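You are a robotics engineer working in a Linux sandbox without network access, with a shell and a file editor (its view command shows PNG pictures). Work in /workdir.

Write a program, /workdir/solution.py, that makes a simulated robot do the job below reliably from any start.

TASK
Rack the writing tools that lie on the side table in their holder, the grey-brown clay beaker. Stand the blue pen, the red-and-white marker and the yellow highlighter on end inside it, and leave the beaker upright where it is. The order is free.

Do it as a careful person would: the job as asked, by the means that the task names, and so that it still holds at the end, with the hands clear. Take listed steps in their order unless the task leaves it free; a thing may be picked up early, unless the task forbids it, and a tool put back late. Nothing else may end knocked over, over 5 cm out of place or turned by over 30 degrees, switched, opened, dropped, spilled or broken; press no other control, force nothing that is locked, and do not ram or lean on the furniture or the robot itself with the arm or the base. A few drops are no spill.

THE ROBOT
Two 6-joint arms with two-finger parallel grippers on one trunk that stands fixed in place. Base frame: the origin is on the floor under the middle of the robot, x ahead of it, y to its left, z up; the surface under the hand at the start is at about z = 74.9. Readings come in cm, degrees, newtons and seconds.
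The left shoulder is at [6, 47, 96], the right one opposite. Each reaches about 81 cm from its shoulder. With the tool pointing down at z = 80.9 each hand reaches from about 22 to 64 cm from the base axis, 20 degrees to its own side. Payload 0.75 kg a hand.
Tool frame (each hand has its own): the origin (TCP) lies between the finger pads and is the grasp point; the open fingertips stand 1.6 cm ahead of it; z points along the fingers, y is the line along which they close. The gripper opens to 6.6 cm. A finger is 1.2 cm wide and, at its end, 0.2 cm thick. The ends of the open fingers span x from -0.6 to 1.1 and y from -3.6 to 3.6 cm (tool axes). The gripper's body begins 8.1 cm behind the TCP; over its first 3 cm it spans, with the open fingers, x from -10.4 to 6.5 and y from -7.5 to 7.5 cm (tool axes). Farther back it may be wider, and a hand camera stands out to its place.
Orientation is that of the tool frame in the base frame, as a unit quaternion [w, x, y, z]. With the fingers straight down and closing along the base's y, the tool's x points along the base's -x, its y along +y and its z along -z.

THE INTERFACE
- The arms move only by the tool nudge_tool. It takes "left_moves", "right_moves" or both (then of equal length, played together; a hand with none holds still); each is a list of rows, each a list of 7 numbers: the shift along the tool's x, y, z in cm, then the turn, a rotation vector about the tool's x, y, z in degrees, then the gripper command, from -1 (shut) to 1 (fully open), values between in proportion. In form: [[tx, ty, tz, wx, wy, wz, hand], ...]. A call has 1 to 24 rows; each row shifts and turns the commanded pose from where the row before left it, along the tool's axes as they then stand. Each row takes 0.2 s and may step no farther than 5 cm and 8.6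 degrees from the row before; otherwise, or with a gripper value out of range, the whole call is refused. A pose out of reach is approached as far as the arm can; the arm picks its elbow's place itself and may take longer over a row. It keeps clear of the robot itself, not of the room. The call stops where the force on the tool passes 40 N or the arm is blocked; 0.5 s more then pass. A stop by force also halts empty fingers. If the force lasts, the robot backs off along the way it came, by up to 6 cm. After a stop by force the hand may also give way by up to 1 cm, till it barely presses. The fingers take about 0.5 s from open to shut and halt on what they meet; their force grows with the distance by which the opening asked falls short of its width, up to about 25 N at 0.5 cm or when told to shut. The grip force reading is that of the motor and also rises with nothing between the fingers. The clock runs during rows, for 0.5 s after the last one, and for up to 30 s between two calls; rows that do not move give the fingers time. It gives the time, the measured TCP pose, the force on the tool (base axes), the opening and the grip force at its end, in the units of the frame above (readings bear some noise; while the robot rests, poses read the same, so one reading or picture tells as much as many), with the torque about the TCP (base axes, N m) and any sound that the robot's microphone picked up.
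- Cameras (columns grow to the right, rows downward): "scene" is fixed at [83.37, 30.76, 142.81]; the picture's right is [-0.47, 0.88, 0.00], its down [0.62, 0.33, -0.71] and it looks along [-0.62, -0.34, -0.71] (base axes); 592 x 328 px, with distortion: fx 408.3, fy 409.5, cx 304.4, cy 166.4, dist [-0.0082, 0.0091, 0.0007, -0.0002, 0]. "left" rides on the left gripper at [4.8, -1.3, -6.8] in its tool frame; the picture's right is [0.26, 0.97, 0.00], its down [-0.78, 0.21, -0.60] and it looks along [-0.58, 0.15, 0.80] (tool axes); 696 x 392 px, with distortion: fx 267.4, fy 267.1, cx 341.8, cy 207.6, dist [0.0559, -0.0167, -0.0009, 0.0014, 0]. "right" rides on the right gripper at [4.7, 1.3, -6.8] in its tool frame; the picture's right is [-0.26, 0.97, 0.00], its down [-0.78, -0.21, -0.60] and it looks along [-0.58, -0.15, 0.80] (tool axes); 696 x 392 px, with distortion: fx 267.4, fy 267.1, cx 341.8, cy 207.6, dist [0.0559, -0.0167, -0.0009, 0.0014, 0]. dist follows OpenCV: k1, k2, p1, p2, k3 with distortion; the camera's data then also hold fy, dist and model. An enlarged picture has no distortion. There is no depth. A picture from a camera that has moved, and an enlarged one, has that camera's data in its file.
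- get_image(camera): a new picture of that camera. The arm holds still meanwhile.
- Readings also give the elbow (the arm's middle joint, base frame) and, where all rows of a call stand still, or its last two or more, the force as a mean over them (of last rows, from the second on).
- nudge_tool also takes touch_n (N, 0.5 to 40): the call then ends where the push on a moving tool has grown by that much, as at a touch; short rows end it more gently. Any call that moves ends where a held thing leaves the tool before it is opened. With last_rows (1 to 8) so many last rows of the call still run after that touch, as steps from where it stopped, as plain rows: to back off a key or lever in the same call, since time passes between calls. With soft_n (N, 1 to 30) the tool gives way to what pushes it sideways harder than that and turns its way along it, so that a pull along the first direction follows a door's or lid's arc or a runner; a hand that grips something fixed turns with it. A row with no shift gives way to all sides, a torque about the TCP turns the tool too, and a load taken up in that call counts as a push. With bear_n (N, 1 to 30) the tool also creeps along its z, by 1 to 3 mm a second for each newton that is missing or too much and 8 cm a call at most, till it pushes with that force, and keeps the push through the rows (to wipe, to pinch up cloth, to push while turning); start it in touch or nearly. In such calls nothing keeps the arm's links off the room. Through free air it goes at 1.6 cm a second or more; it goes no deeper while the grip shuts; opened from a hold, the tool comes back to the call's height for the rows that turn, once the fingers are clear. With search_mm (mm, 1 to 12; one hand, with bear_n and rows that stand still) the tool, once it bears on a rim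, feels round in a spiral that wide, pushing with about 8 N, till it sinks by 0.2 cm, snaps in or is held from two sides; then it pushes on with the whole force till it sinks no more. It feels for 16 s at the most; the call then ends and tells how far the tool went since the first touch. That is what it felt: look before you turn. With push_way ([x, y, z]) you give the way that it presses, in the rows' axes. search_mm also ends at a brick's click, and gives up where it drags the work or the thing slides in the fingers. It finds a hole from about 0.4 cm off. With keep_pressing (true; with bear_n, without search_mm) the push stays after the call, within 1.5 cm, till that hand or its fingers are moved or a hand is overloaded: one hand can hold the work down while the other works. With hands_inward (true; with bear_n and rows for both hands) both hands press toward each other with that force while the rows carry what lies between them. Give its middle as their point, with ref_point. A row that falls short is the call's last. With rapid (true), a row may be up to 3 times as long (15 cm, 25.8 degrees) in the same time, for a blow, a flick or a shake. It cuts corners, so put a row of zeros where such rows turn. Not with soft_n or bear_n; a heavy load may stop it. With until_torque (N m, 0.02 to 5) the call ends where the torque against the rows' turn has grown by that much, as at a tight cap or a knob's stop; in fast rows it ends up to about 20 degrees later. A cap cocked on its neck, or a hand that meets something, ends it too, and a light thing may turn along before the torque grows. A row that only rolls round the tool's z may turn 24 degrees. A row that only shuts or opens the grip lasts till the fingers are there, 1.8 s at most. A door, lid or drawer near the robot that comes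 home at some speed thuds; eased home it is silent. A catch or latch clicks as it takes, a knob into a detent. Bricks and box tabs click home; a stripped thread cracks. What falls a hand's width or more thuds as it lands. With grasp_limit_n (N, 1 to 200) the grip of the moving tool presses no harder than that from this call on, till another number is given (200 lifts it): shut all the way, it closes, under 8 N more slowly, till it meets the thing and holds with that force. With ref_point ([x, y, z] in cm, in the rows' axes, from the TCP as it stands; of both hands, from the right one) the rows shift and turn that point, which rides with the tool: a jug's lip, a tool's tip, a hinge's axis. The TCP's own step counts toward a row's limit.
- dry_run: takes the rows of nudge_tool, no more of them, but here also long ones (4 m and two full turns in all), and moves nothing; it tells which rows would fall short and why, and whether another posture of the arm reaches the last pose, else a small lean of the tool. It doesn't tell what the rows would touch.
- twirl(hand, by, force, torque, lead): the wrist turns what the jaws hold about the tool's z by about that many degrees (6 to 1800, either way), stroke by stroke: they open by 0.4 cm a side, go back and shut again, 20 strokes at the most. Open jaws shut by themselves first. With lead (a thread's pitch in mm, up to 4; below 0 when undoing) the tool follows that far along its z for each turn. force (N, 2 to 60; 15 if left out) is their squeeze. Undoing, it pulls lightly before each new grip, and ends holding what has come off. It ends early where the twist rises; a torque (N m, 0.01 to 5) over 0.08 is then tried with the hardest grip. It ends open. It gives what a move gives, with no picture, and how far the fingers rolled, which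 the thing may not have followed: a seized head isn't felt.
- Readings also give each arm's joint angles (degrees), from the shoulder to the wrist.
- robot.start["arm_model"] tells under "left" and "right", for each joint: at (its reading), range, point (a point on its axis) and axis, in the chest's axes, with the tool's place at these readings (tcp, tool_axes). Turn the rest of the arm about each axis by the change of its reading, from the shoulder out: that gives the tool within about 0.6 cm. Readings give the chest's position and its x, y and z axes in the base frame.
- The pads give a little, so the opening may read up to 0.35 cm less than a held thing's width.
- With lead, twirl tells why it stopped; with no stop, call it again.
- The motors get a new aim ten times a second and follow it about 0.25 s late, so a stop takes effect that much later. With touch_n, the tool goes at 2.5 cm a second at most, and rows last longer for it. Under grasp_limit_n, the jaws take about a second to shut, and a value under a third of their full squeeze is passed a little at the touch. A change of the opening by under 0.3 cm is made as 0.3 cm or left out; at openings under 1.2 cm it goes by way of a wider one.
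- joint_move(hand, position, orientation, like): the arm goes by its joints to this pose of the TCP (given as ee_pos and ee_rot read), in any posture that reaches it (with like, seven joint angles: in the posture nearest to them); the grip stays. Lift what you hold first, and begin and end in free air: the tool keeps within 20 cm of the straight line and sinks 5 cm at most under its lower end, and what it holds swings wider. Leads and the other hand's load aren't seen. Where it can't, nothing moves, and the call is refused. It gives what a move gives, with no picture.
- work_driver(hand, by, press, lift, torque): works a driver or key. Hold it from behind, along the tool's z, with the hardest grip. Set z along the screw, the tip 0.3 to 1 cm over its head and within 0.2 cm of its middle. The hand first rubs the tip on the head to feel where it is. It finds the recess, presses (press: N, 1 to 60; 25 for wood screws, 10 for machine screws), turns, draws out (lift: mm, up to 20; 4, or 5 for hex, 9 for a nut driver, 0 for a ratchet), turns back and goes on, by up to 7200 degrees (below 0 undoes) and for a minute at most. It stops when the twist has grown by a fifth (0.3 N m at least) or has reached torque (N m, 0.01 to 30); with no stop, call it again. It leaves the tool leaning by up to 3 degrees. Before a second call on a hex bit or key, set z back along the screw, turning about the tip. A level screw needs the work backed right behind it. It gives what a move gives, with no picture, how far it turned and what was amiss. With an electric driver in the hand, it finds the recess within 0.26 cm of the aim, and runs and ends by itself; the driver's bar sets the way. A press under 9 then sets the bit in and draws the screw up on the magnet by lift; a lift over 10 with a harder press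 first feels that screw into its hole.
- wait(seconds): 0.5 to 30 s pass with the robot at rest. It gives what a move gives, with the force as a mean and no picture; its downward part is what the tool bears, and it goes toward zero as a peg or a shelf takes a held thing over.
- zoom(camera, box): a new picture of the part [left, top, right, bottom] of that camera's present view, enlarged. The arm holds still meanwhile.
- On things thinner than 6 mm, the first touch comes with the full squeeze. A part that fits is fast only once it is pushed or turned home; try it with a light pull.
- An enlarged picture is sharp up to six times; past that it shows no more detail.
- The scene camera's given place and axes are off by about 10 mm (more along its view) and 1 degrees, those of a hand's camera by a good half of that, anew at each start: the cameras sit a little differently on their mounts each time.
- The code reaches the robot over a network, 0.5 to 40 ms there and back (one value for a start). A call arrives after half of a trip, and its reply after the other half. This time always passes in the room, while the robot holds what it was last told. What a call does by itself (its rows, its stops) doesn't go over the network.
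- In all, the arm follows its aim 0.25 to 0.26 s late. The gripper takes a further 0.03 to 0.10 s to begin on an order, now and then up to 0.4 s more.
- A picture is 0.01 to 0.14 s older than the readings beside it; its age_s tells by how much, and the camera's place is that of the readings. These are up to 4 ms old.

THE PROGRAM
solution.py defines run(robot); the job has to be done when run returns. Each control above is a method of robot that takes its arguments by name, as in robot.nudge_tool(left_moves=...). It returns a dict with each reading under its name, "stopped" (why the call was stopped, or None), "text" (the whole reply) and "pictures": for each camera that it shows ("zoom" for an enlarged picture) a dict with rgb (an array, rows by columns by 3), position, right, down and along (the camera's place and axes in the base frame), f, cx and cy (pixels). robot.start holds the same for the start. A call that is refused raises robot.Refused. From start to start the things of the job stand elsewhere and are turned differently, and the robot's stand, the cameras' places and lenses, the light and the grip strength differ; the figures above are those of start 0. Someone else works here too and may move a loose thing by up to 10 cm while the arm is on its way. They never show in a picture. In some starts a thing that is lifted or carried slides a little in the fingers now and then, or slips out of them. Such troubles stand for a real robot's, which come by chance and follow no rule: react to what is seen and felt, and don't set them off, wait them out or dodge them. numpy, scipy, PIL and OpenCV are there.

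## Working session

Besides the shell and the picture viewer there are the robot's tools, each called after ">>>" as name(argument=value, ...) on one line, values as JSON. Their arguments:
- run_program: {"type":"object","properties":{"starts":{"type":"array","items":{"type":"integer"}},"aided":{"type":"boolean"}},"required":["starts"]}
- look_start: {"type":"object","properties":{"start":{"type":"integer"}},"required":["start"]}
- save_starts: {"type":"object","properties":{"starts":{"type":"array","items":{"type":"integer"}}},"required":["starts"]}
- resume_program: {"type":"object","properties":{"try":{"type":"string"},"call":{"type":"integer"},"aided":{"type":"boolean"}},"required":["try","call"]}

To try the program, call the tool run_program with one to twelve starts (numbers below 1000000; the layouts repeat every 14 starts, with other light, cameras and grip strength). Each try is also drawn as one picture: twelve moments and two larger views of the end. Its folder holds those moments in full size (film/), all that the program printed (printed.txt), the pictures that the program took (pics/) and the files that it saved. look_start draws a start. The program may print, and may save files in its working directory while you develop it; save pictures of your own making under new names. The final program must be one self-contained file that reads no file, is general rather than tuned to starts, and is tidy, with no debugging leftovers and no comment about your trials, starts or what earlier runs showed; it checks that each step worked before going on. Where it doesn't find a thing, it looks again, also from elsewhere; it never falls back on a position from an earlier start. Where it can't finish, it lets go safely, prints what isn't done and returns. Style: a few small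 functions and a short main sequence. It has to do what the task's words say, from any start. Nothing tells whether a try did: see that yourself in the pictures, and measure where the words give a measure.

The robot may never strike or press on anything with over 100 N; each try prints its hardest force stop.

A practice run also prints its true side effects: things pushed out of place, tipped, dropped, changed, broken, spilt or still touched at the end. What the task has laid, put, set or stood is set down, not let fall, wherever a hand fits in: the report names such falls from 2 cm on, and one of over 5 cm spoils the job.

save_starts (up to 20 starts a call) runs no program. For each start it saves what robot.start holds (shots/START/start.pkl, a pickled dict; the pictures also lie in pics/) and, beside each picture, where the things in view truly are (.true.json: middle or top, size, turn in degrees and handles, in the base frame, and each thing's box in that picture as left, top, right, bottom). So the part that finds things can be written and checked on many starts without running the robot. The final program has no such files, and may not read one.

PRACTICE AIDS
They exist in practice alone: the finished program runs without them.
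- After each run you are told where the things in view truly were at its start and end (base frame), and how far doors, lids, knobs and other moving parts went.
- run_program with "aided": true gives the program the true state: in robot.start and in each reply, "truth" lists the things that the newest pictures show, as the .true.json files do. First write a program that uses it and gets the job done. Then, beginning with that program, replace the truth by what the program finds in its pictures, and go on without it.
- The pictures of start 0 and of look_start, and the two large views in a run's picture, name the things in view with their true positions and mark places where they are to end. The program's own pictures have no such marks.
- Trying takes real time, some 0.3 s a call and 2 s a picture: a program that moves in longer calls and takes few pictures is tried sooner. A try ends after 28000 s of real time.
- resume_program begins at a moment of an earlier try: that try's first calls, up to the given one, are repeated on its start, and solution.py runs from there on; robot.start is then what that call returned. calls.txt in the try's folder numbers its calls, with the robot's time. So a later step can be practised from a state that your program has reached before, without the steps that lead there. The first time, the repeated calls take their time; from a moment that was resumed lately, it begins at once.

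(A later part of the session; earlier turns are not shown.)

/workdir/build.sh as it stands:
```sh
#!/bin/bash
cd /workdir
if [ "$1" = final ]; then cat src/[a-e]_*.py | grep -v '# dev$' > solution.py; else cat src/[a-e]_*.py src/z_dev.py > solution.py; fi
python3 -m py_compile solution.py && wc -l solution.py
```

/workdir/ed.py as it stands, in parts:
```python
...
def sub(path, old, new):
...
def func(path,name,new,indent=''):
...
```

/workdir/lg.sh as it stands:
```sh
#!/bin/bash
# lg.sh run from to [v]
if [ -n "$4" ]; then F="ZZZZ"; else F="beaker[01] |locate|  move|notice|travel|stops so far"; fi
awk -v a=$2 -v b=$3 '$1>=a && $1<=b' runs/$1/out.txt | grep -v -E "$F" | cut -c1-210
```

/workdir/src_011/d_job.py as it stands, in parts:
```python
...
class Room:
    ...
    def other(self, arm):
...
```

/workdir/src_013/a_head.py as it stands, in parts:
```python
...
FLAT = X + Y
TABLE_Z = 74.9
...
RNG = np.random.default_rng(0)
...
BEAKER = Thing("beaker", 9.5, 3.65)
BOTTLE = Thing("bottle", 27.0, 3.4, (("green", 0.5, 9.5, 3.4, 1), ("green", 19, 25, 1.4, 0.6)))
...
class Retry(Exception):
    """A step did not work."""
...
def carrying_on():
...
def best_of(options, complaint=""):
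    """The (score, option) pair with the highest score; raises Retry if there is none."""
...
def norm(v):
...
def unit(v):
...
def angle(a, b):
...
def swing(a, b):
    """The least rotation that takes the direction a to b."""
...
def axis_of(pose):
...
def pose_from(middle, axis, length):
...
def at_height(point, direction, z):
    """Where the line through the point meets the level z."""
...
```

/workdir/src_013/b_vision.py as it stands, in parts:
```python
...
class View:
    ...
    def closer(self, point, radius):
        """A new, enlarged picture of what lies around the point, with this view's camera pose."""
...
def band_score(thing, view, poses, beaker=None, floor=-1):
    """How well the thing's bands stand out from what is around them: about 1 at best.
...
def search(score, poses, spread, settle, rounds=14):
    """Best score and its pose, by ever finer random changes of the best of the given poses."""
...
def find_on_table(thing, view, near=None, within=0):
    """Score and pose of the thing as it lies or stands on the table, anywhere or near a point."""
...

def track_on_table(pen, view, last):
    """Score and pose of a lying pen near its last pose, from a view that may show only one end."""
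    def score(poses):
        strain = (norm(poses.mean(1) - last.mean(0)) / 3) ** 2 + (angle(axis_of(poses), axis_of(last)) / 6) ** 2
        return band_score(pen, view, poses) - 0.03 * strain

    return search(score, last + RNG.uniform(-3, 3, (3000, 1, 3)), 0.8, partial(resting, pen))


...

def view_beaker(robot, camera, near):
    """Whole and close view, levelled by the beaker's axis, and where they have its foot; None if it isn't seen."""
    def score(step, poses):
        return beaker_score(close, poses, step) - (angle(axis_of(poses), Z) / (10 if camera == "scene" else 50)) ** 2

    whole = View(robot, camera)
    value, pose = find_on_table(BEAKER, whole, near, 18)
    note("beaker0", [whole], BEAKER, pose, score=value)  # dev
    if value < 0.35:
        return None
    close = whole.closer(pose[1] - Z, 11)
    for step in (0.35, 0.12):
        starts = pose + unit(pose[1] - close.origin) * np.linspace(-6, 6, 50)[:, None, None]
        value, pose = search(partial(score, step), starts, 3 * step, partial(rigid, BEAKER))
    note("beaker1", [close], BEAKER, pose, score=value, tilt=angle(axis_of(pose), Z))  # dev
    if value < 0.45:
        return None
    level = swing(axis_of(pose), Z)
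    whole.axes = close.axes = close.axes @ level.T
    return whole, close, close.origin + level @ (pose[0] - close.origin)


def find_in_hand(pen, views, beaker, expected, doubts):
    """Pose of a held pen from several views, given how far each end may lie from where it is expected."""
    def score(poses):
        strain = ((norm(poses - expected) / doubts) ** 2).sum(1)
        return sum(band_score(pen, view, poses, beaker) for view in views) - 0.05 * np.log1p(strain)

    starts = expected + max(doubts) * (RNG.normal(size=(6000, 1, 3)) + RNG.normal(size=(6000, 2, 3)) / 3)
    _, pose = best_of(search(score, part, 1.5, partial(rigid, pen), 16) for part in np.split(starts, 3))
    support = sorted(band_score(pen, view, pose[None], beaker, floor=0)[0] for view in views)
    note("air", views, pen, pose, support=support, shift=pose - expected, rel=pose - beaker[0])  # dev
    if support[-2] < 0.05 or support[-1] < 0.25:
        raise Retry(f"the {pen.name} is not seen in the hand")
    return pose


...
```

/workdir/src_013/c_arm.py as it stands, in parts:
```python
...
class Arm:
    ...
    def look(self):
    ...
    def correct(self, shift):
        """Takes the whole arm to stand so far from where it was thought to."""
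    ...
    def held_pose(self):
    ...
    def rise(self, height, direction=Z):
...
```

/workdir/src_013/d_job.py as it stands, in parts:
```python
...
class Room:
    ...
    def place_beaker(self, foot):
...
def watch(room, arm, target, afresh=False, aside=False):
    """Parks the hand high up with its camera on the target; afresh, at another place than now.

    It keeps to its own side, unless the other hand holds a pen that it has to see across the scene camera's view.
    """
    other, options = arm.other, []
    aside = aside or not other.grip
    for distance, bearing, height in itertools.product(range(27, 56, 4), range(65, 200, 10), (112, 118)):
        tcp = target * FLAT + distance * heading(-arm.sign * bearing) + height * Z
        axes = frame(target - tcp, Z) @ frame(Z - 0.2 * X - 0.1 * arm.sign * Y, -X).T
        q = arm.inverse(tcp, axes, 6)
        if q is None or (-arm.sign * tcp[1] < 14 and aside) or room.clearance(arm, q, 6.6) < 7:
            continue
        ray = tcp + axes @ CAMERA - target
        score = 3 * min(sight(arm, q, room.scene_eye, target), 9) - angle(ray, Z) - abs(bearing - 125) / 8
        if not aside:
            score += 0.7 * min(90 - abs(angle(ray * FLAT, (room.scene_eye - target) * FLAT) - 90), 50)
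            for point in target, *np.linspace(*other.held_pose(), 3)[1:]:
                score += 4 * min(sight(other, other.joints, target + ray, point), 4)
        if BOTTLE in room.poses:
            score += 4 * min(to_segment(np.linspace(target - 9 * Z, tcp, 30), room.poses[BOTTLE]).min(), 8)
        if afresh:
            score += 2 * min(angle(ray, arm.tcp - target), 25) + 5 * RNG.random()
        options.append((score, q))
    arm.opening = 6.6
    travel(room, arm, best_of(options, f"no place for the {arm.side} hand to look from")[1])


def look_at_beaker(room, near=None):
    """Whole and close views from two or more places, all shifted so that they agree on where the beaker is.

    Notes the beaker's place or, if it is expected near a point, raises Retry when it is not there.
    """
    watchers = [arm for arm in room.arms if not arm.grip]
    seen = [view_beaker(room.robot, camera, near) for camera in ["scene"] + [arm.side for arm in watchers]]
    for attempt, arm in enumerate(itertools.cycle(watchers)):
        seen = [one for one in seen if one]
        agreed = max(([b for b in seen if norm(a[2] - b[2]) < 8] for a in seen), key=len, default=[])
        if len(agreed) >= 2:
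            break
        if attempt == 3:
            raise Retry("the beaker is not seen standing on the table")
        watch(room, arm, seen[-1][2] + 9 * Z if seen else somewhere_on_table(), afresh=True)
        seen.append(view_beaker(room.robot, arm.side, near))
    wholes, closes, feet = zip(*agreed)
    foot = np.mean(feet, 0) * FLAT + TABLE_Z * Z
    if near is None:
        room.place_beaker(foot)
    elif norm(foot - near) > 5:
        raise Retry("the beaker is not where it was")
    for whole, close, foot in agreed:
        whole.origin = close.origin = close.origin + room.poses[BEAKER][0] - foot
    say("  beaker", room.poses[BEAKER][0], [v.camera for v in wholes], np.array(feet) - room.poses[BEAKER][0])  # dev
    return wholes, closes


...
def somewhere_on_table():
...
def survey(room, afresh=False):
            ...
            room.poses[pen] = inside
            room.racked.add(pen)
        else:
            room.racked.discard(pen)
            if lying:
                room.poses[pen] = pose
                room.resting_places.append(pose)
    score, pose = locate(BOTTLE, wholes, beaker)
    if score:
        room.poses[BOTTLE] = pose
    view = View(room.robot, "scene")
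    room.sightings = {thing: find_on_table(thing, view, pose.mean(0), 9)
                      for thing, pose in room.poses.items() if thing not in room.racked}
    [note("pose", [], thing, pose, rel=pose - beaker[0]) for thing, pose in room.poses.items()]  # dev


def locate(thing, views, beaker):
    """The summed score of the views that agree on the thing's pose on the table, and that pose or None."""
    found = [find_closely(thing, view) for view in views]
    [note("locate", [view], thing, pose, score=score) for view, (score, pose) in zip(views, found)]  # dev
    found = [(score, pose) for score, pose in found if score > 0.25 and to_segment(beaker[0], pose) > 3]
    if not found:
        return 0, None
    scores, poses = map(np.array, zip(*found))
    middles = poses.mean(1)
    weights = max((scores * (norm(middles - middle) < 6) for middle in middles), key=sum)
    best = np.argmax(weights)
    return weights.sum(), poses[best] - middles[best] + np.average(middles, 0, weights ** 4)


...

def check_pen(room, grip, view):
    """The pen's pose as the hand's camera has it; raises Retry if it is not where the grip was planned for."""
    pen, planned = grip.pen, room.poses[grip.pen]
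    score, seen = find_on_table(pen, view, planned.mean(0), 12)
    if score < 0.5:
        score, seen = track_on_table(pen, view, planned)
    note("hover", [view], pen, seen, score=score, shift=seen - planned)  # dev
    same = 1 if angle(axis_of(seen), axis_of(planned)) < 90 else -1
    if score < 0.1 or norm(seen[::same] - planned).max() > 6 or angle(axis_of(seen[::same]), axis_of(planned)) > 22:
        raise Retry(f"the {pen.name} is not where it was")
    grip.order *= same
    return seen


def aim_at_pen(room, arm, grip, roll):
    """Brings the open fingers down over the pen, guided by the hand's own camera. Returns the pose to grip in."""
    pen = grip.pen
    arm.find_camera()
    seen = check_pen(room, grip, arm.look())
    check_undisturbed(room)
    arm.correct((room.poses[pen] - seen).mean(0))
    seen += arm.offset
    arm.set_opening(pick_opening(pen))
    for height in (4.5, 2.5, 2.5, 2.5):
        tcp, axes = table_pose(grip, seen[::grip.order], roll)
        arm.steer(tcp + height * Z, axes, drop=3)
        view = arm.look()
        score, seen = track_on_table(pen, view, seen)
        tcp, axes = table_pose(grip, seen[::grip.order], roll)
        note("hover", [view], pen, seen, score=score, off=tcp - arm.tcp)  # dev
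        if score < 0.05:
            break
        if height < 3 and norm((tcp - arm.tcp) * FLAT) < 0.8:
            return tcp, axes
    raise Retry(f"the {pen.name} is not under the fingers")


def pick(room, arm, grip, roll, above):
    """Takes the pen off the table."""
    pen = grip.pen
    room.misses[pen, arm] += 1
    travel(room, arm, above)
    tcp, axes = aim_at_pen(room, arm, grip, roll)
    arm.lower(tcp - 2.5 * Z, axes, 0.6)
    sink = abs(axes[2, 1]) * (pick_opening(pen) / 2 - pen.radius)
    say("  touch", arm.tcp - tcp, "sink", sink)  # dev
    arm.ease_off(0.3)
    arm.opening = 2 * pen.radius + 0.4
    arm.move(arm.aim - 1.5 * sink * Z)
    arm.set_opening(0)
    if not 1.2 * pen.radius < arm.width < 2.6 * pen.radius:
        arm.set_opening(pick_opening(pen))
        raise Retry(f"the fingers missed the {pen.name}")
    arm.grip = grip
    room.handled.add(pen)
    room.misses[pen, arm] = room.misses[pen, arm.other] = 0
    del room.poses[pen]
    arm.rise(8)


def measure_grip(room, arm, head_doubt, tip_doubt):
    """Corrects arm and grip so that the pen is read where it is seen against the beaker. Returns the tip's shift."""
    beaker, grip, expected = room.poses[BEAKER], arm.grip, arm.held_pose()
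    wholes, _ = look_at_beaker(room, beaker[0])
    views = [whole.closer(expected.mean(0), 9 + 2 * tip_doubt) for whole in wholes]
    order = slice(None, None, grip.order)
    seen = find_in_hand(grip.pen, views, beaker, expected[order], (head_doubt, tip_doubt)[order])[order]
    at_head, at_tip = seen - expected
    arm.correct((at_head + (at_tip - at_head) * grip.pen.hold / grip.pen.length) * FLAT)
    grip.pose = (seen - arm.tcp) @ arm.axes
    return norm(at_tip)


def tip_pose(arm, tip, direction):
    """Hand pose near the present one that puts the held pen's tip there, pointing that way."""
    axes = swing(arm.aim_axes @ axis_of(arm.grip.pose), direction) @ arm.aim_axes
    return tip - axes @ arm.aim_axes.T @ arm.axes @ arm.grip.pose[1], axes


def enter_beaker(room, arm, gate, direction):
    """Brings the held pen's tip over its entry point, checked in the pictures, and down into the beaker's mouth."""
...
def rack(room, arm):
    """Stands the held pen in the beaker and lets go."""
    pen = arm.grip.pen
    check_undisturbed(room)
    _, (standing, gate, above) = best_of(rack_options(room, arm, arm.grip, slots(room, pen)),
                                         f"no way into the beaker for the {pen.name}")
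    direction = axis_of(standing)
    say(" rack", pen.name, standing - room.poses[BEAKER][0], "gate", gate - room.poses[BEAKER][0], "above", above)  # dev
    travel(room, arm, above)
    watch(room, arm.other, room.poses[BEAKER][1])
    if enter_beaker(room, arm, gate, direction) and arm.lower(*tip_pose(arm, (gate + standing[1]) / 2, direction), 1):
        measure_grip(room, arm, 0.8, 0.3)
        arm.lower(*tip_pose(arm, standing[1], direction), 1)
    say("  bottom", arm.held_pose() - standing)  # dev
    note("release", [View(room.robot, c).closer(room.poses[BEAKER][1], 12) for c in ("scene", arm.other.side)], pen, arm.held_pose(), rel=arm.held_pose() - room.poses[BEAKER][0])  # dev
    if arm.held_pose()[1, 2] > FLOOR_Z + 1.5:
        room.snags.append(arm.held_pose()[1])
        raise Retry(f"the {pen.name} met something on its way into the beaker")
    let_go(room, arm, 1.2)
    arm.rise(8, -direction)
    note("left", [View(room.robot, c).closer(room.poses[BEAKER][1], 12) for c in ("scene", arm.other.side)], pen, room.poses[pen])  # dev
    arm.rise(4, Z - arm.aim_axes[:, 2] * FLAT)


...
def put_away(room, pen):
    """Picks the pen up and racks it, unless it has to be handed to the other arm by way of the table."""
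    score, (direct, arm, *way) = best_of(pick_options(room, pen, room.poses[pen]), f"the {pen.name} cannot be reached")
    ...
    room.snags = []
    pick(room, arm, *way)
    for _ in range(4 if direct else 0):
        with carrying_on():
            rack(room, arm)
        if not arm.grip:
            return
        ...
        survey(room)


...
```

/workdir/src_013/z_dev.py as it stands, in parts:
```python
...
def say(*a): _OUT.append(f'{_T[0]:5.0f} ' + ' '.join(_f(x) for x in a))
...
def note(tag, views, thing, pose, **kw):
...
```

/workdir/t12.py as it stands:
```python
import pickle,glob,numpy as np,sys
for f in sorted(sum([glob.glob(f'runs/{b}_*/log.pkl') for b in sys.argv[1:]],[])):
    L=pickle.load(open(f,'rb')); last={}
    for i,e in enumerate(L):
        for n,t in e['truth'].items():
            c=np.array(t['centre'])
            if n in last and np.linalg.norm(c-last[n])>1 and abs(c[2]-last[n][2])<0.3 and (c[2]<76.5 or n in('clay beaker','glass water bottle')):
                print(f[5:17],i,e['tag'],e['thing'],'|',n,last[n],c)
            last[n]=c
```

```bash
cd /workdir && cat > e2.py <<'E'
from ed import *
sub(B,'''def track_on_table(pen''','''def find_below(pen, view, planned):
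    """Score and pose of a lying pen from a close view, in which its size also tells how high it lies."""
    def score(poses):
        return band_score(pen, view, poses) - ((poses - planned)[:, 0, 2] / 8) ** 2

    def level(poses):
        return pose_from(poses.mean(1), unit(axis_of(poses) * FLAT), pen.length)

    _, pose = find_on_table(pen, view, planned.mean(0), 12)
    if pose is None:
        return 0, planned
    starts = pose + RNG.uniform(-1, 1, (600, 1, 2)) @ [10 * axis_of(pose), 2.5 * unit(pose.mean(0) - view.origin)]
    return best_of(search(score, starts[:, ::order], 0.7, level) for order in (1, -1))


def track_on_table(pen''')
sub(B,'''    """Pose of a held pen from several views, given how far each end may lie from where it is expected."""''','''    """Pose of a held pen, or None unless two views show it; doubts tell how far off each end may be expected."""''')
sub(B,'''    if support[-2] < 0.05 or support[-1] < 0.25:
        raise Retry(f"the {pen.name} is not seen in the hand")
    return pose
''','''    return pose if support[-2] > 0.1 and support[-1] > 0.25 else None
''')
func(D,'check_pen','''
def check_pen(room, arm, grip):
    """The pen's pose as the hand's camera has it; raises Retry if it is not where the grip was planned for.

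    A pen that seems to lie too high or too low tells how far from the fingertips the camera sits.
    """
    pen, planned, view = grip.pen, room.poses[grip.pen], arm.look()
    score, seen = find_below(pen, view, planned)
    note("hover", [view], pen, seen, score=score, shift=seen - planned)  # dev
    same = 1 if angle(axis_of(seen), axis_of(planned)) < 90 else -1
    if score < 0.3 or norm(seen[::same] - planned).max() > 6 or angle(axis_of(seen[::same]), axis_of(planned)) > 22:
        raise Retry(f"the {pen.name} is not where it was")
    grip.order *= same
    slide = at_height(seen[0], arm.tcp - view.origin, planned[0, 2]) - seen[0]
    arm.mount = arm.mount[0], arm.mount[1] + slide @ arm.axes
    return seen + slide
''')
sub(D,"check_pen(room, grip, arm.look())","check_pen(room, arm, grip)")
func(D,'measure_grip','''
def measure_grip(room, arm, head_doubt, tip_doubt):
    """Corrects arm and grip so that the pen is read where it is seen against the beaker. Returns the tip's shift."""
    beaker, grip, expected, views = room.poses[BEAKER], arm.grip, arm.held_pose(), []
    order = slice(None, None, grip.order)
    for attempt, camera in enumerate(["scene"] + 4 * [arm.other.side]):
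        if attempt > 1:
            watch(room, arm.other, beaker[1], afresh=True)
        for whole, _, foot in view_beaker(room.robot, camera, beaker[0]):
            if norm(foot - beaker[0]) < 8:
                whole.origin = whole.origin + beaker[0] - foot
                views.append(whole.closer(expected.mean(0), 9 + 2 * tip_doubt))
        seen = find_in_hand(grip.pen, views, beaker, expected[order], (head_doubt, tip_doubt)[order])
        if seen is not None:
            at_head, at_tip = seen[order] - expected
            arm.correct((at_head + (at_tip - at_head) * grip.pen.hold / grip.pen.length) * FLAT)
            grip.pose = (seen[order] - arm.tcp) @ arm.axes
            return norm(at_tip)
    raise Retry(f"the {grip.pen.name} is not seen over the beaker")
''')
sub(B,'''    starts = expected + max(doubts)''','''    if len(views) < 2:
        return None
    starts = expected + max(doubts)''')
sub(B,'''def view_beaker(robot, camera, near):
    """Whole and close view, levelled by the beaker's axis, and where they have its foot; None if it isn't seen."""''','''def view_beaker(robot, camera, near=None):
    """If the beaker is seen, yields a whole and a close view, levelled by its axis, and where they have its foot."""''')
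sub(B,'''    if value < 0.35:
        return None
''','''    if value < 0.35:
        return
''')
sub(B,'''    if value < 0.45:
        return None
    level = swing(axis_of(pose), Z)
    whole.axes = close.axes = close.axes @ level.T
    return whole, close, close.origin + level @ (pose[0] - close.origin)
''','''    if value > 0.45:
        level = swing(axis_of(pose), Z)
        whole.axes = close.axes = close.axes @ level.T
        yield whole, close, close.origin + level @ (pose[0] - close.origin)
''')
func(D,'look_at_beaker','''
def look_at_beaker(room):
    """Finds the beaker. Returns whole and close views from two or more places, shifted to agree on where it is."""
    watchers = [arm for arm in room.arms if not arm.grip]
    seen = [one for camera in ["scene"] + [arm.side for arm in watchers] for one in view_beaker(room.robot, camera)]
    for attempt, arm in enumerate(itertools.cycle(watchers)):
        agreed = max(([b for b in seen if norm(a[2] - b[2]) < 8] for a in seen), key=len, default=[])
        if len(agreed) >= 2:
            break
        if attempt == 3:
            raise Retry("the beaker is not seen standing on the table")
        watch(room, arm, seen[-1][2] + 9 * Z if seen else somewhere_on_table(), afresh=True)
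        seen += view_beaker(room.robot, arm.side)
    wholes, closes, feet = zip(*agreed)
    room.place_beaker(np.mean(feet, 0) * FLAT + TABLE_Z * Z)
    for whole, close, foot in agreed:
        whole.origin = close.origin = close.origin + room.poses[BEAKER][0] - foot
    say("  beaker", room.poses[BEAKER][0], [v.camera for v in wholes], np.array(feet) - room.poses[BEAKER][0])  # dev
    return wholes, closes
''')
sub(D,'''    arm.rise(8)


def measure_grip''','''    arm.rise(8)
    arm.correct(-arm.offset)


def measure_grip''')
sub(D,'''    aside = aside or not other.grip
''','''    aside, last_eye = aside or not other.grip, arm.tcp if afresh else room.scene_eye
''')
sub(D,"(room.scene_eye - target) * FLAT) - 90), 50)","(last_eye - target) * FLAT) - 90), 50)")
sub(D,"2 * min(angle(ray, arm.tcp - target), 25) + 5 * RNG.random()","2 * min(angle(ray, last_eye - target), 25) + 15 * RNG.random()")
sub(D,"It keeps to its own side, unless the other hand holds a pen that it has to see across the scene camera's view.","It keeps to its own side, unless the other hand holds a pen that has to be seen across the last line of view.")
sub(D,'''    if score:
        room.poses[BOTTLE] = pose''','''    if score > 0.58:
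        room.poses[BOTTLE] = pose''')
sub(D,'''    weights = max((scores * (norm(middles - middle) < 6) for middle in middles), key=sum)
    best = np.argmax(weights)
    return weights.sum(), poses[best] - middles[best] + np.average(middles, 0, weights ** 4)''','''    votes = scores * (norm(middles[:, None] - middles) < 3.5 + thing.radius)
    weights = votes[np.argmax((votes ** 6).sum(1))]
    best = np.argmax(weights)
    return weights.sum(), poses[best] - middles[best] + np.average(middles, 0, weights ** 2)''')
sub(D,'''        measure_grip(room, arm, 0.8, 0.3)
''','''        with carrying_on():
            measure_grip(room, arm, 0.8, 0.3)
''')
E
python3 e2.py && ./build.sh && grep -h "air " runs/013_*/out.txt | grep -o "air [a-z]* \[[a-z,]*\] support \[[-0-9.,]*\]" | awk '{print $2,$5}' | sed 's/\[//;s/,/ /' | sort -k2 -n | head -40 | tr '\n' ';'
```

```text
1142 solution.py
pen -0.00 0.77];pen -0.00 0.78];pen -0.00 0.78];pen 0.00 0.77];pen 0.00 0.79];pen 0.00 0.81];marker 0.01 0.39];pen 0.01 0.71];marker 0.02 0.39];marker 0.02 0.40];marker 0.02 0.44];pen 0.02 0.76];pen 0.02 0.78];pen 0.02 0.87];pen 0.02 0.89];pen 0.02 0.92];pen 0.03 0.73];pen 0.03 0.83];pen 0.04 0.71];marker 0.05 0.57];pen 0.05 0.75];pen 0.05 0.79];pen 0.06 0.73];pen 0.06 0.75];pen 0.06 0.77];marker 0.07 0.49];marker 0.07 0.55];pen 0.07 0.75];marker 0.08 0.44];pen 0.08 0.82];pen 0.09 0.80];marker 0.10 0.58];pen 0.10 0.74];marker 0.12 0.36];pen 0.13 0.71];pen 0.13 0.79];pen 0.14 0.62];pen 0.14 0.67];pen 0.15 0.77];pen 0.16 0.74];
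```

```bash
cd /workdir && for f in runs/013_*/out.txt; do grep -E "release|bottom" $f | sed -E 's/.*bottom .*,([-0-9.]*)\]\]/b=\1/; s/.*release ([a-z]*).*REL-err \[.*,([-0-9.]*)\] foot (.*)/\1 zerr=\2 foot=\3 |/' | tr '\n' ' '; echo; done; ./lg.sh 013_start3 44 56 v | grep -v beaker[01]
```

```text
b=0.2 highlighter zerr=0.1 foot=75.50 | b=0.3 marker zerr=0.2 foot=75.60 | b=0.7 pen zerr=0.8 foot=75.50 | 
b=0.1 highlighter zerr=0.0 foot=75.50 | b=0.2 marker zerr=0.0 foot=75.40 | b=0.4 pen zerr=0.4 foot=75.50 | 
b=0.3 highlighter zerr=0.1 foot=75.50 | b=0.0 marker zerr=-0.1 foot=75.50 | b=0.1 pen zerr=-0.1 foot=75.60 | 
b=0.2 highlighter zerr=0.1 foot=75.50 | b=0.2 marker zerr=0.1 foot=75.50 | b=1.0 pen zerr=1.0 foot=75.50 | 
b=0.1 highlighter zerr=-0.1 foot=75.50 | b=0.5 marker zerr=0.3 foot=75.60 | b=0.1 pen zerr=0.1 foot=75.30 | 
b=0.2 highlighter zerr=0.1 foot=75.50 | b=0.3 marker zerr=0.3 foot=75.50 | b=0.1 pen zerr=-0.5 foot=75.90 | 
b=0.8 highlighter zerr=0.8 foot=75.50 | b=0.5 marker zerr=0.5 foot=75.50 | b=0.2 pen zerr=0.2 foot=75.50 | 
b=0.1 highlighter zerr=0.0 foot=75.50 | b=0.2 marker zerr=0.1 foot=75.60 | b=0.5 pen zerr=0.5 foot=75.40 | 
b=0.4 highlighter zerr=0.3 foot=75.50 | b=0.7 marker zerr=0.5 foot=75.70 | b=-0.1 pen zerr=-0.6 foot=76.00 | 
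b=0.4 highlighter zerr=0.3 foot=75.50 | b=2.5 marker zerr=0.1 foot=77.90 | b=0.1 marker zerr=0.0 foot=75.50 | b=0.0 pen zerr=-0.3 foot=75.80 | 
b=0.2 highlighter zerr=0.1 foot=75.50 | b=0.4 marker zerr=0.3 foot=75.50 | b=0.0 pen zerr=0.1 foot=75.50 | 
b=0.9 highlighter zerr=0.9 foot=75.40 | b=0.0 marker zerr=-0.1 foot=75.50 | b=0.3 pen zerr=-0.7 foot=76.60 | 
   48    move left [51.5,22.9,99.9] err [-0.1,-0.2,0.0] F 1.90 w 1.57 q [5,43,74,86,95,-108]
   48   travel right spread 0.00 steps 6 [7.3,7.3]
   50    move right [31.4,-4.9,118.2] err [-0.1,-0.5,0.2] F -12.40 w 6.56 q [57,9,60,5,79,1]
   50   #31 notice beaker [scene] was 0.94 now 0.93 gap 11.13 TRUE-err [-0.3,0.9,0.1]
   50   beaker [49.3,21.0,74.9] [scene,right] [[-0.3,-0.6,-1.4],[1.1,-1.5,-0.7]]
   50   #36 air highlighter [scene,right] support [0.76,0.93] shift [[1.9,4.2,1.5],[2.2,3.8,1.5]] rel [[2.1,4.3,16.5],[4.6,5.1,28.4]] TRUE-err [-0.6,2.7,0.7] REL-err [-0.3,0.2,0.7] foot 90.50
   52    move left [51.9,23.2,97.7] err [0.0,0.0,0.4] F 3.90 w 1.57 q [9,43,80,89,92,-116]
   54    move left [51.8,23.2,94.2] err [0.0,0.0,0.4] F 3.70 w 1.57 q [9,47,80,89,91,-120]
   54   beaker [49.3,21.0,74.9] [scene,right] [[-0.4,-0.7,-1.6],[2.2,-1.9,-0.7]]
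   54   #41 air highlighter [scene,right] support [0.75,0.94] shift [[0.2,-0.1,-0.7],[0.3,0.2,-0.7]] rel [[0.8,0.3,10.1],[2.9,1.8,22.0]] TRUE-err [-0.5,2.7,0.5] REL-err [-0.2,0.2,0.5] foot 84.20
   54   off gate [0.4,0.0,0.6] 1.78
   55    move left [51.9,23.1,93.2] err [0.2,0.0,0.5] F 2.80 w 1.57 q [9,47,81,88,90,-122]
   55   beaker [49.3,21.0,74.9] [scene,right] [[-0.7,-0.9,-1.3],[1.4,-2.0,-1.4]]
   55   #46 air highlighter [scene,right] support [0.77,0.94] shift [[0.0,0.0,0.1],[0.1,-0.3,0.1]] rel [[0.7,0.3,9.1],[2.8,1.3,21.1]] TRUE-err [-0.4,2.6,0.5] REL-err [-0.2,0.1,0.5] foot 83.30
```

>>> run_program(starts=[7,10,3,15,16,17,18,19,20,21,22,23], aided=true)

```text
start 7: the program ran to its end; ended at 278 s after 362 calls; force stops 0; side effects: none; picture: runs/014_start7/film.png
truly, at the start (base frame, cm): pen middle [31.4, -14.0, 75.4], turned -73.0 degrees; clay beaker middle [55.8, -13.5, 79.6], turned -112.0 degrees; marker pen middle [41.6, -10.3, 75.8], turned 40.0 degrees; highlighter middle [39.5, 6.4, 75.7], turned -112.0 degrees; lid middle [55.9, -24.2, 101.2], turned -20.0 degrees; glass water bottle middle [55.9, -24.2, 88.3], turned -20.0 degrees
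truly, at the end (base frame, cm): pen middle [55.3, -12.0, 81.9], turned 151.0 degrees; clay beaker middle [55.8, -13.5, 79.6], turned -112.0 degrees; marker pen middle [57.2, -12.8, 82.0], turned -109.0 degrees; highlighter middle [55.4, -14.3, 81.3], turned -77.0 degrees; lid middle [55.9, -24.2, 101.2], turned -20.0 degrees; glass water bottle middle [55.9, -24.2, 88.3], turned -20.0 degrees
Setback: the pen is not seen over the beaker.
The pen, the marker and the highlighter stand in the beaker.

start 10: the program ran to its end; ended at 286 s after 354 calls; force stops 0; side effects: none; picture: runs/014_start10/film.png
truly, at the start (base frame, cm): pen middle [42.8, -3.1, 75.4], turned 29.0 degrees; clay beaker middle [49.3, 15.1, 79.6], turned 104.0 degrees; marker pen middle [31.1, 2.0, 75.8], turned -67.0 degrees; highlighter middle [40.2, 25.0, 75.7], turned 170.0 degrees; lid middle [55.9, -5.7, 101.2], turned -20.0 degrees; glass water bottle middle [55.9, -5.7, 88.3], turned -20.0 degrees
truly, at the end (base frame, cm): pen middle [50.3, 15.9, 81.8], turned -103.0 degrees; clay beaker middle [49.3, 15.1, 79.6], turned 104.0 degrees; marker pen middle [48.0, 15.9, 82.2], turned 0.0 degrees; highlighter middle [48.1, 13.7, 81.7], turned -114.0 degrees; lid middle [55.9, -5.7, 101.2], turned -20.0 degrees; glass water bottle middle [55.9, -5.7, 88.3], turned -20.0 degrees
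The pen, the marker and the highlighter stand in the beaker.

start 3: the program ran to its end; ended at 273 s after 331 calls; force stops 0; side effects: none; picture: runs/014_start3/film.png
truly, at the start (base frame, cm): pen middle [45.5, -11.0, 75.4], turned 53.0 degrees; clay beaker middle [49.6, 18.5, 79.6], turned -64.0 degrees; marker pen middle [43.4, 4.4, 75.8], turned -47.0 degrees; highlighter middle [35.7, 17.2, 75.7], turned -35.0 degrees; lid middle [65.9, -8.5, 101.2], turned -20.0 degrees; glass water bottle middle [65.9, -8.5, 88.3], turned -20.0 degrees
truly, at the end (base frame, cm): pen middle [51.1, 16.4, 82.6], turned 140.0 degrees; clay beaker middle [49.6, 18.4, 79.6], turned -63.0 degrees; marker pen middle [49.1, 17.5, 82.3], turned 35.0 degrees; highlighter middle [51.4, 19.0, 81.7], turned 2.0 degrees; lid middle [65.9, -8.5, 101.2], turned -20.0 degrees; glass water bottle middle [65.9, -8.5, 88.3], turned -20.0 degrees
The pen, the marker and the highlighter stand in the beaker.

start 15: the program ran to its end; ended at 241 s after 332 calls; force stops 0; side effects: none; picture: runs/014_start15/film.png
truly, at the start (base frame, cm): pen middle [50.1, -12.8, 75.4], turned 18.0 degrees; clay beaker middle [54.9, 6.0, 79.6], turned 99.0 degrees; marker pen middle [33.6, -13.5, 75.8], turned -15.0 degrees; highlighter middle [42.3, 12.3, 75.7], turned 44.0 degrees; lid middle [56.1, -22.2, 101.2], turned -20.0 degrees; glass water bottle middle [56.1, -22.2, 88.3], turned -20.0 degrees
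truly, at the end (base frame, cm): pen middle [53.9, 5.7, 81.7], turned 28.0 degrees; clay beaker middle [54.9, 6.0, 79.6], turned 99.0 degrees; marker pen middle [54.8, 4.1, 82.3], turned -135.0 degrees; highlighter middle [53.2, 7.0, 81.7], turned -34.0 degrees; lid middle [56.1, -22.2, 101.2], turned -20.0 degrees; glass water bottle middle [56.1, -22.2, 88.3], turned -20.0 degrees
The pen, the marker and the highlighter stand in the beaker.

start 16: the program ran to its end; ended at 234 s after 321 calls; force stops 0; side effects: none; picture: runs/014_start16/film.png
truly, at the start (base frame, cm): pen middle [48.5, -18.4, 75.4], turned -74.0 degrees; clay beaker middle [49.6, 4.5, 79.6], turned 125.0 degrees; marker pen middle [40.0, -2.5, 75.8], turned -98.0 degrees; highlighter middle [62.4, 13.9, 75.7], turned -5.0 degrees; lid middle [69.5, -12.2, 101.2], turned -20.0 degrees; glass water bottle middle [69.5, -12.2, 88.3], turned -20.0 degrees
truly, at the end (base frame, cm): pen middle [50.1, 2.0, 82.6], turned -100.0 degrees; clay beaker middle [49.6, 4.5, 79.6], turned 125.0 degrees; marker pen middle [47.8, 4.7, 82.3], turned 23.0 degrees; highlighter middle [50.5, 6.1, 81.6], turned -114.0 degrees; lid middle [69.5, -12.2, 101.2], turned -20.0 degrees
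The pen, the marker and the highlighter stand in the beaker.

start 17: the program ran to its end; ended at 285 s after 343 calls; force stops 0; side effects: none; picture: runs/014_start17/film.png
truly, at the start (base frame, cm): pen middle [45.5, -11.0, 75.4], turned 53.0 degrees; clay beaker middle [49.6, 18.5, 79.6], turned -64.0 degrees; marker pen middle [43.4, 4.4, 75.8], turned -47.0 degrees; highlighter middle [35.7, 17.2, 75.7], turned -35.0 degrees; lid middle [65.9, -8.5, 101.2], turned -20.0 degrees; glass water bottle middle [65.9, -8.5, 88.3], turned -20.0 degrees
truly, at the end (base frame, cm): pen middle [51.2, 17.8, 82.0], turned -144.0 degrees; clay beaker middle [49.6, 18.5, 79.6], turned -63.0 degrees; marker pen middle [48.6, 17.7, 82.3], turned 6.0 degrees; highlighter middle [51.0, 19.6, 81.7], turned 47.0 degrees; lid middle [65.9, -8.5, 101.2], turned -20.0 degrees; glass water bottle middle [65.9, -8.5, 88.3], turned -20.0 degrees
The pen, the marker and the highlighter stand in the beaker.

start 18: the program ran to its end; ended at 221 s after 331 calls; force stops 0; side effects: none; picture: runs/014_start18/film.png
truly, at the start (base frame, cm): pen middle [44.4, -28.3, 75.4], turned 63.0 degrees; clay beaker middle [62.7, -1.5, 79.6], turned 69.0 degrees; marker pen middle [35.6, 1.8, 75.8], turned -16.0 degrees; highlighter middle [33.1, 12.1, 75.7], turned -152.0 degrees; lid middle [65.2, -22.2, 101.2], turned -20.0 degrees; glass water bottle middle [65.2, -22.2, 88.3], turned -20.0 degrees
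truly, at the end (base frame, cm): pen middle [60.1, -1.5, 82.7], turned -174.0 degrees; clay beaker middle [62.7, -1.5, 79.6], turned 69.0 degrees; marker pen middle [62.6, -3.2, 82.3], turned 1.0 degrees; highlighter middle [62.4, 0.2, 81.6], turned -97.0 degrees; lid middle [65.2, -22.2, 101.2], turned -20.0 degrees; glass water bottle middle [65.2, -22.2, 88.3], turned -20.0 degrees
The pen, the marker and the highlighter stand in the beaker.

start 19: the program ran to its end; ended at 230 s after 336 calls; force stops 0; side effects: none; picture: runs/014_start19/film.png
truly, at the start (base frame, cm): pen middle [50.2, -14.1, 75.4], turned 180.0 degrees; clay beaker middle [57.7, -5.5, 79.6], turned 147.0 degrees; marker pen middle [31.2, -11.9, 75.8], turned -92.0 degrees; highlighter middle [52.1, 10.8, 75.7], turned -15.0 degrees; lid middle [65.2, -22.2, 101.2], turned -20.0 degrees; glass water bottle middle [65.2, -22.2, 88.3], turned -20.0 degrees
truly, at the end (base frame, cm): pen middle [55.6, -5.6, 82.4], turned 145.0 degrees; clay beaker middle [57.7, -5.5, 79.6], turned 147.0 degrees; marker pen middle [58.7, -6.5, 82.3], turned 51.0 degrees; highlighter middle [56.1, -4.4, 81.7], turned -33.0 degrees; lid middle [65.2, -22.2, 101.2], turned -20.0 degrees; glass water bottle middle [65.2, -22.2, 88.3], turned -20.0 degrees
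The pen, the marker and the highlighter stand in the beaker.

start 20: the program ran to its end; ended at 278 s after 369 calls; force stops 0; side effects: none; picture: runs/014_start20/film.png
truly, at the start (base frame, cm): pen middle [38.9, -2.8, 75.4], turned -47.0 degrees; clay beaker middle [61.9, 14.6, 79.6], turned -17.0 degrees; marker pen middle [41.4, 14.2, 75.8], turned -10.0 degrees; highlighter middle [50.0, 25.6, 75.7], turned 6.0 degrees; lid middle [65.9, -1.9, 101.2], turned -20.0 degrees; glass water bottle middle [65.9, -1.9, 88.3], turned -20.0 degrees
truly, at the end (base frame, cm): pen middle [61.8, 15.8, 81.7], turned -56.0 degrees; clay beaker middle [61.9, 14.7, 79.6], turned -19.0 degrees; marker pen middle [60.3, 15.5, 82.3], turned 3.0 degrees; highlighter middle [60.2, 13.6, 81.7], turned 23.0 degrees; lid middle [65.9, -1.9, 101.2], turned -20.0 degrees
The pen, the marker and the highlighter stand in the beaker.

start 21: the program ran to its end; ended at 265 s after 333 calls; force stops 0; side effects: none; picture: runs/014_start21/film.png
truly, at the start (base frame, cm): pen middle [31.4, -14.0, 75.4], turned -73.0 degrees; clay beaker middle [55.8, -13.5, 79.6], turned -112.0 degrees; marker pen middle [41.6, -10.3, 75.8], turned 40.0 degrees; highlighter middle [39.5, 6.4, 75.7], turned -112.0 degrees; lid middle [55.9, -24.2, 101.2], turned -20.0 degrees; glass water bottle middle [55.9, -24.2, 88.3], turned -20.0 degrees
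truly, at the end (base frame, cm): pen middle [56.8, -14.5, 81.8], turned -2.0 degrees; clay beaker middle [55.8, -13.5, 79.6], turned -112.0 degrees; marker pen middle [57.6, -12.9, 82.2], turned -138.0 degrees; highlighter middle [54.5, -12.1, 81.7], turned 140.0 degrees; lid middle [55.9, -24.2, 101.2], turned -20.0 degrees; glass water bottle middle [55.9, -24.2, 88.3], turned -20.0 degrees
The pen, the marker and the highlighter stand in the beaker.

start 22: the program ran to its end; ended at 257 s after 329 calls; force stops 0; side effects: none; picture: runs/014_start22/film.png
truly, at the start (base frame, cm): pen middle [45.7, -24.9, 75.4], turned 144.0 degrees; clay beaker middle [47.1, 2.3, 79.6], turned -180.0 degrees; marker pen middle [34.7, 5.6, 75.8], turned -84.0 degrees; highlighter middle [45.0, 13.3, 75.7], turned -173.0 degrees; lid middle [62.7, -22.2, 101.2], turned -20.0 degrees; glass water bottle middle [62.7, -22.2, 88.3], turned -20.0 degrees
truly, at the end (base frame, cm): pen middle [46.6, 0.0, 82.4], turned -53.0 degrees; clay beaker middle [47.1, 2.3, 79.6], turned -179.0 degrees; marker pen middle [47.5, 1.4, 82.3], turned -53.0 degrees; highlighter middle [45.9, 3.7, 81.7], turned 142.0 degrees; lid middle [62.7, -22.2, 101.2], turned -20.0 degrees
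Setback: the marker is not seen over the beaker.
The pen, the marker and the highlighter stand in the beaker.

start 23: the program ran to its end; ended at 230 s after 315 calls; force stops 0; side effects: none; picture: runs/014_start23/film.png
truly, at the start (base frame, cm): pen middle [52.7, -17.1, 75.4], turned 94.0 degrees; clay beaker middle [62.8, -3.4, 79.6], turned -31.0 degrees; marker pen middle [35.8, -8.7, 75.8], turned -14.0 degrees; highlighter middle [52.9, 8.9, 75.7], turned 60.0 degrees; lid middle [60.9, -24.9, 101.2], turned -20.0 degrees; glass water bottle middle [60.9, -24.9, 88.3], turned -20.0 degrees
truly, at the end (base frame, cm): pen middle [63.2, -4.9, 81.8], turned -37.0 degrees; clay beaker middle [62.8, -3.4, 79.6], turned -31.0 degrees; marker pen middle [64.3, -2.9, 82.2], turned 48.0 degrees; highlighter middle [61.8, -1.8, 81.7], turned 121.0 degrees; lid middle [60.9, -24.9, 101.2], turned -20.0 degrees; glass water bottle middle [60.9, -24.9, 88.3], turned -20.0 degrees
The pen, the marker and the highlighter stand in the beaker.
```

```bash
cd /workdir && grep -H '!!' runs/014_*/out.txt | grep -v "stand in the beaker" | cut -c1-200; python3 t12.py 014; tail -qn1 runs/014_*/out.txt | tr '\n' ' '; for f in runs/014_*/out.txt; do grep -E "release|bottom" $f | sed -E 's/.*bottom .*,([-0-9.]*)\]\]/b=\1/; s/.*release ([a-z]*).*REL-err (\[.*\]) foot (.*)/\1 err=\2 foot=\3 |/' | tr '\n' ' '; echo; done; grep -c " air " runs/014_*/out.txt
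```

```text
runs/014_start22/out.txt:  165 !! Setback: the marker is not seen over the beaker.
runs/014_start3/out.txt:   72 !! TRUE moved clay beaker [49.60,18.40,79.60] 0
runs/014_start7/out.txt:  254 !! Setback: the pen is not seen over the beaker.
runs/014_start7/out.txt:  258 !! TRUE moved clay beaker [55.90,-13.20,79.80] 4
runs/014_start7/out.txt:  260 !! TRUE moved clay beaker [55.80,-13.50,79.60] 0
  281 cpu 55.46   236 cpu 46.93   230 cpu 42.55   281 cpu 45.35   215 cpu 42.75   226 cpu 45.29   274 cpu 53.38   260 cpu 45.98   252 cpu 47.05   224 cpu 41.92   270 cpu 41.70   274 cpu 46.10 b=0.0 highlighter err=[0.0,-0.1,-0.1] foot=75.40 | b=0.3 marker err=[0.0,0.0,0.0] foot=75.40 | b=0.0 pen err=[0.1,0.7,-0.2] foot=75.50 | 
b=0.2 highlighter err=[0.0,-0.1,0.1] foot=75.50 | b=0.3 marker err=[0.0,0.1,0.2] foot=75.50 | b=0.2 pen err=[0.1,-0.2,0.4] foot=75.30 | 
b=0.2 highlighter err=[0.0,-0.2,0.1] foot=75.50 | b=0.1 marker err=[0.1,0.1,0.0] foot=75.50 | b=0.3 pen err=[-0.4,-0.1,0.3] foot=75.50 | 
b=0.8 highlighter err=[0.0,0.1,0.3] foot=75.80 | b=0.3 marker err=[0.1,-0.1,0.3] foot=75.50 | b=0.7 pen err=[-0.6,0.4,0.8] foot=75.50 | 
b=0.2 highlighter err=[0.1,-0.1,0.1] foot=75.50 | b=0.0 marker err=[0.0,0.1,-0.1] foot=75.60 | b=0.0 pen err=[-0.1,-0.1,-0.2] foot=75.80 | 
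b=0.3 highlighter err=[0.2,0.1,0.2] foot=75.50 | b=0.9 marker err=[0.2,0.6,0.8] foot=75.50 | b=0.6 pen err=[-0.3,0.4,0.6] foot=75.50 | 
b=0.1 highlighter err=[0.1,0.0,0.1] foot=75.50 | b=0.3 marker err=[-0.1,-0.1,0.2] foot=75.50 | b=0.6 pen err=[-0.1,0.0,0.7] foot=75.30 | 
b=0.1 highlighter err=[0.0,-0.3,-0.2] foot=75.60 | b=0.2 marker err=[0.0,0.0,0.1] foot=75.40 | b=0.6 pen err=[0.2,0.2,0.6] foot=75.40 | 
b=0.1 highlighter err=[0.0,0.0,0.0] foot=75.50 | b=0.1 marker err=[-0.1,0.1,0.0] foot=75.50 | b=0.0 pen err=[-0.2,0.3,-0.2] foot=75.70 | 
b=0.7 highlighter err=[-0.2,-0.1,0.6] foot=75.50 | b=0.1 marker err=[0.1,-0.1,0.0] foot=75.50 | b=-0.1 pen err=[0.0,0.0,0.0] foot=75.50 | 
b=0.7 highlighter err=[-0.1,0.1,0.6] foot=75.60 | b=0.6 marker err=[0.3,-0.6,0.6] foot=75.50 | b=0.7 pen err=[-0.2,0.2,0.8] foot=75.50 | 
b=0.3 highlighter err=[0.1,-0.1,0.2] foot=75.50 | b=0.8 marker err=[-0.1,0.2,0.8] foot=75.50 | b=0.1 pen err=[0.4,0.4,-0.1] foot=75.40 | 
runs/014_start10/out.txt:18
runs/014_start15/out.txt:13
runs/014_start16/out.txt:12
runs/014_start17/out.txt:13
runs/014_start18/out.txt:14
runs/014_start19/out.txt:14
runs/014_start20/out.txt:14
runs/014_start21/out.txt:14
runs/014_start22/out.txt:11
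runs/014_start23/out.txt:12
runs/014_start3/out.txt:12
runs/014_start7/out.txt:15
```

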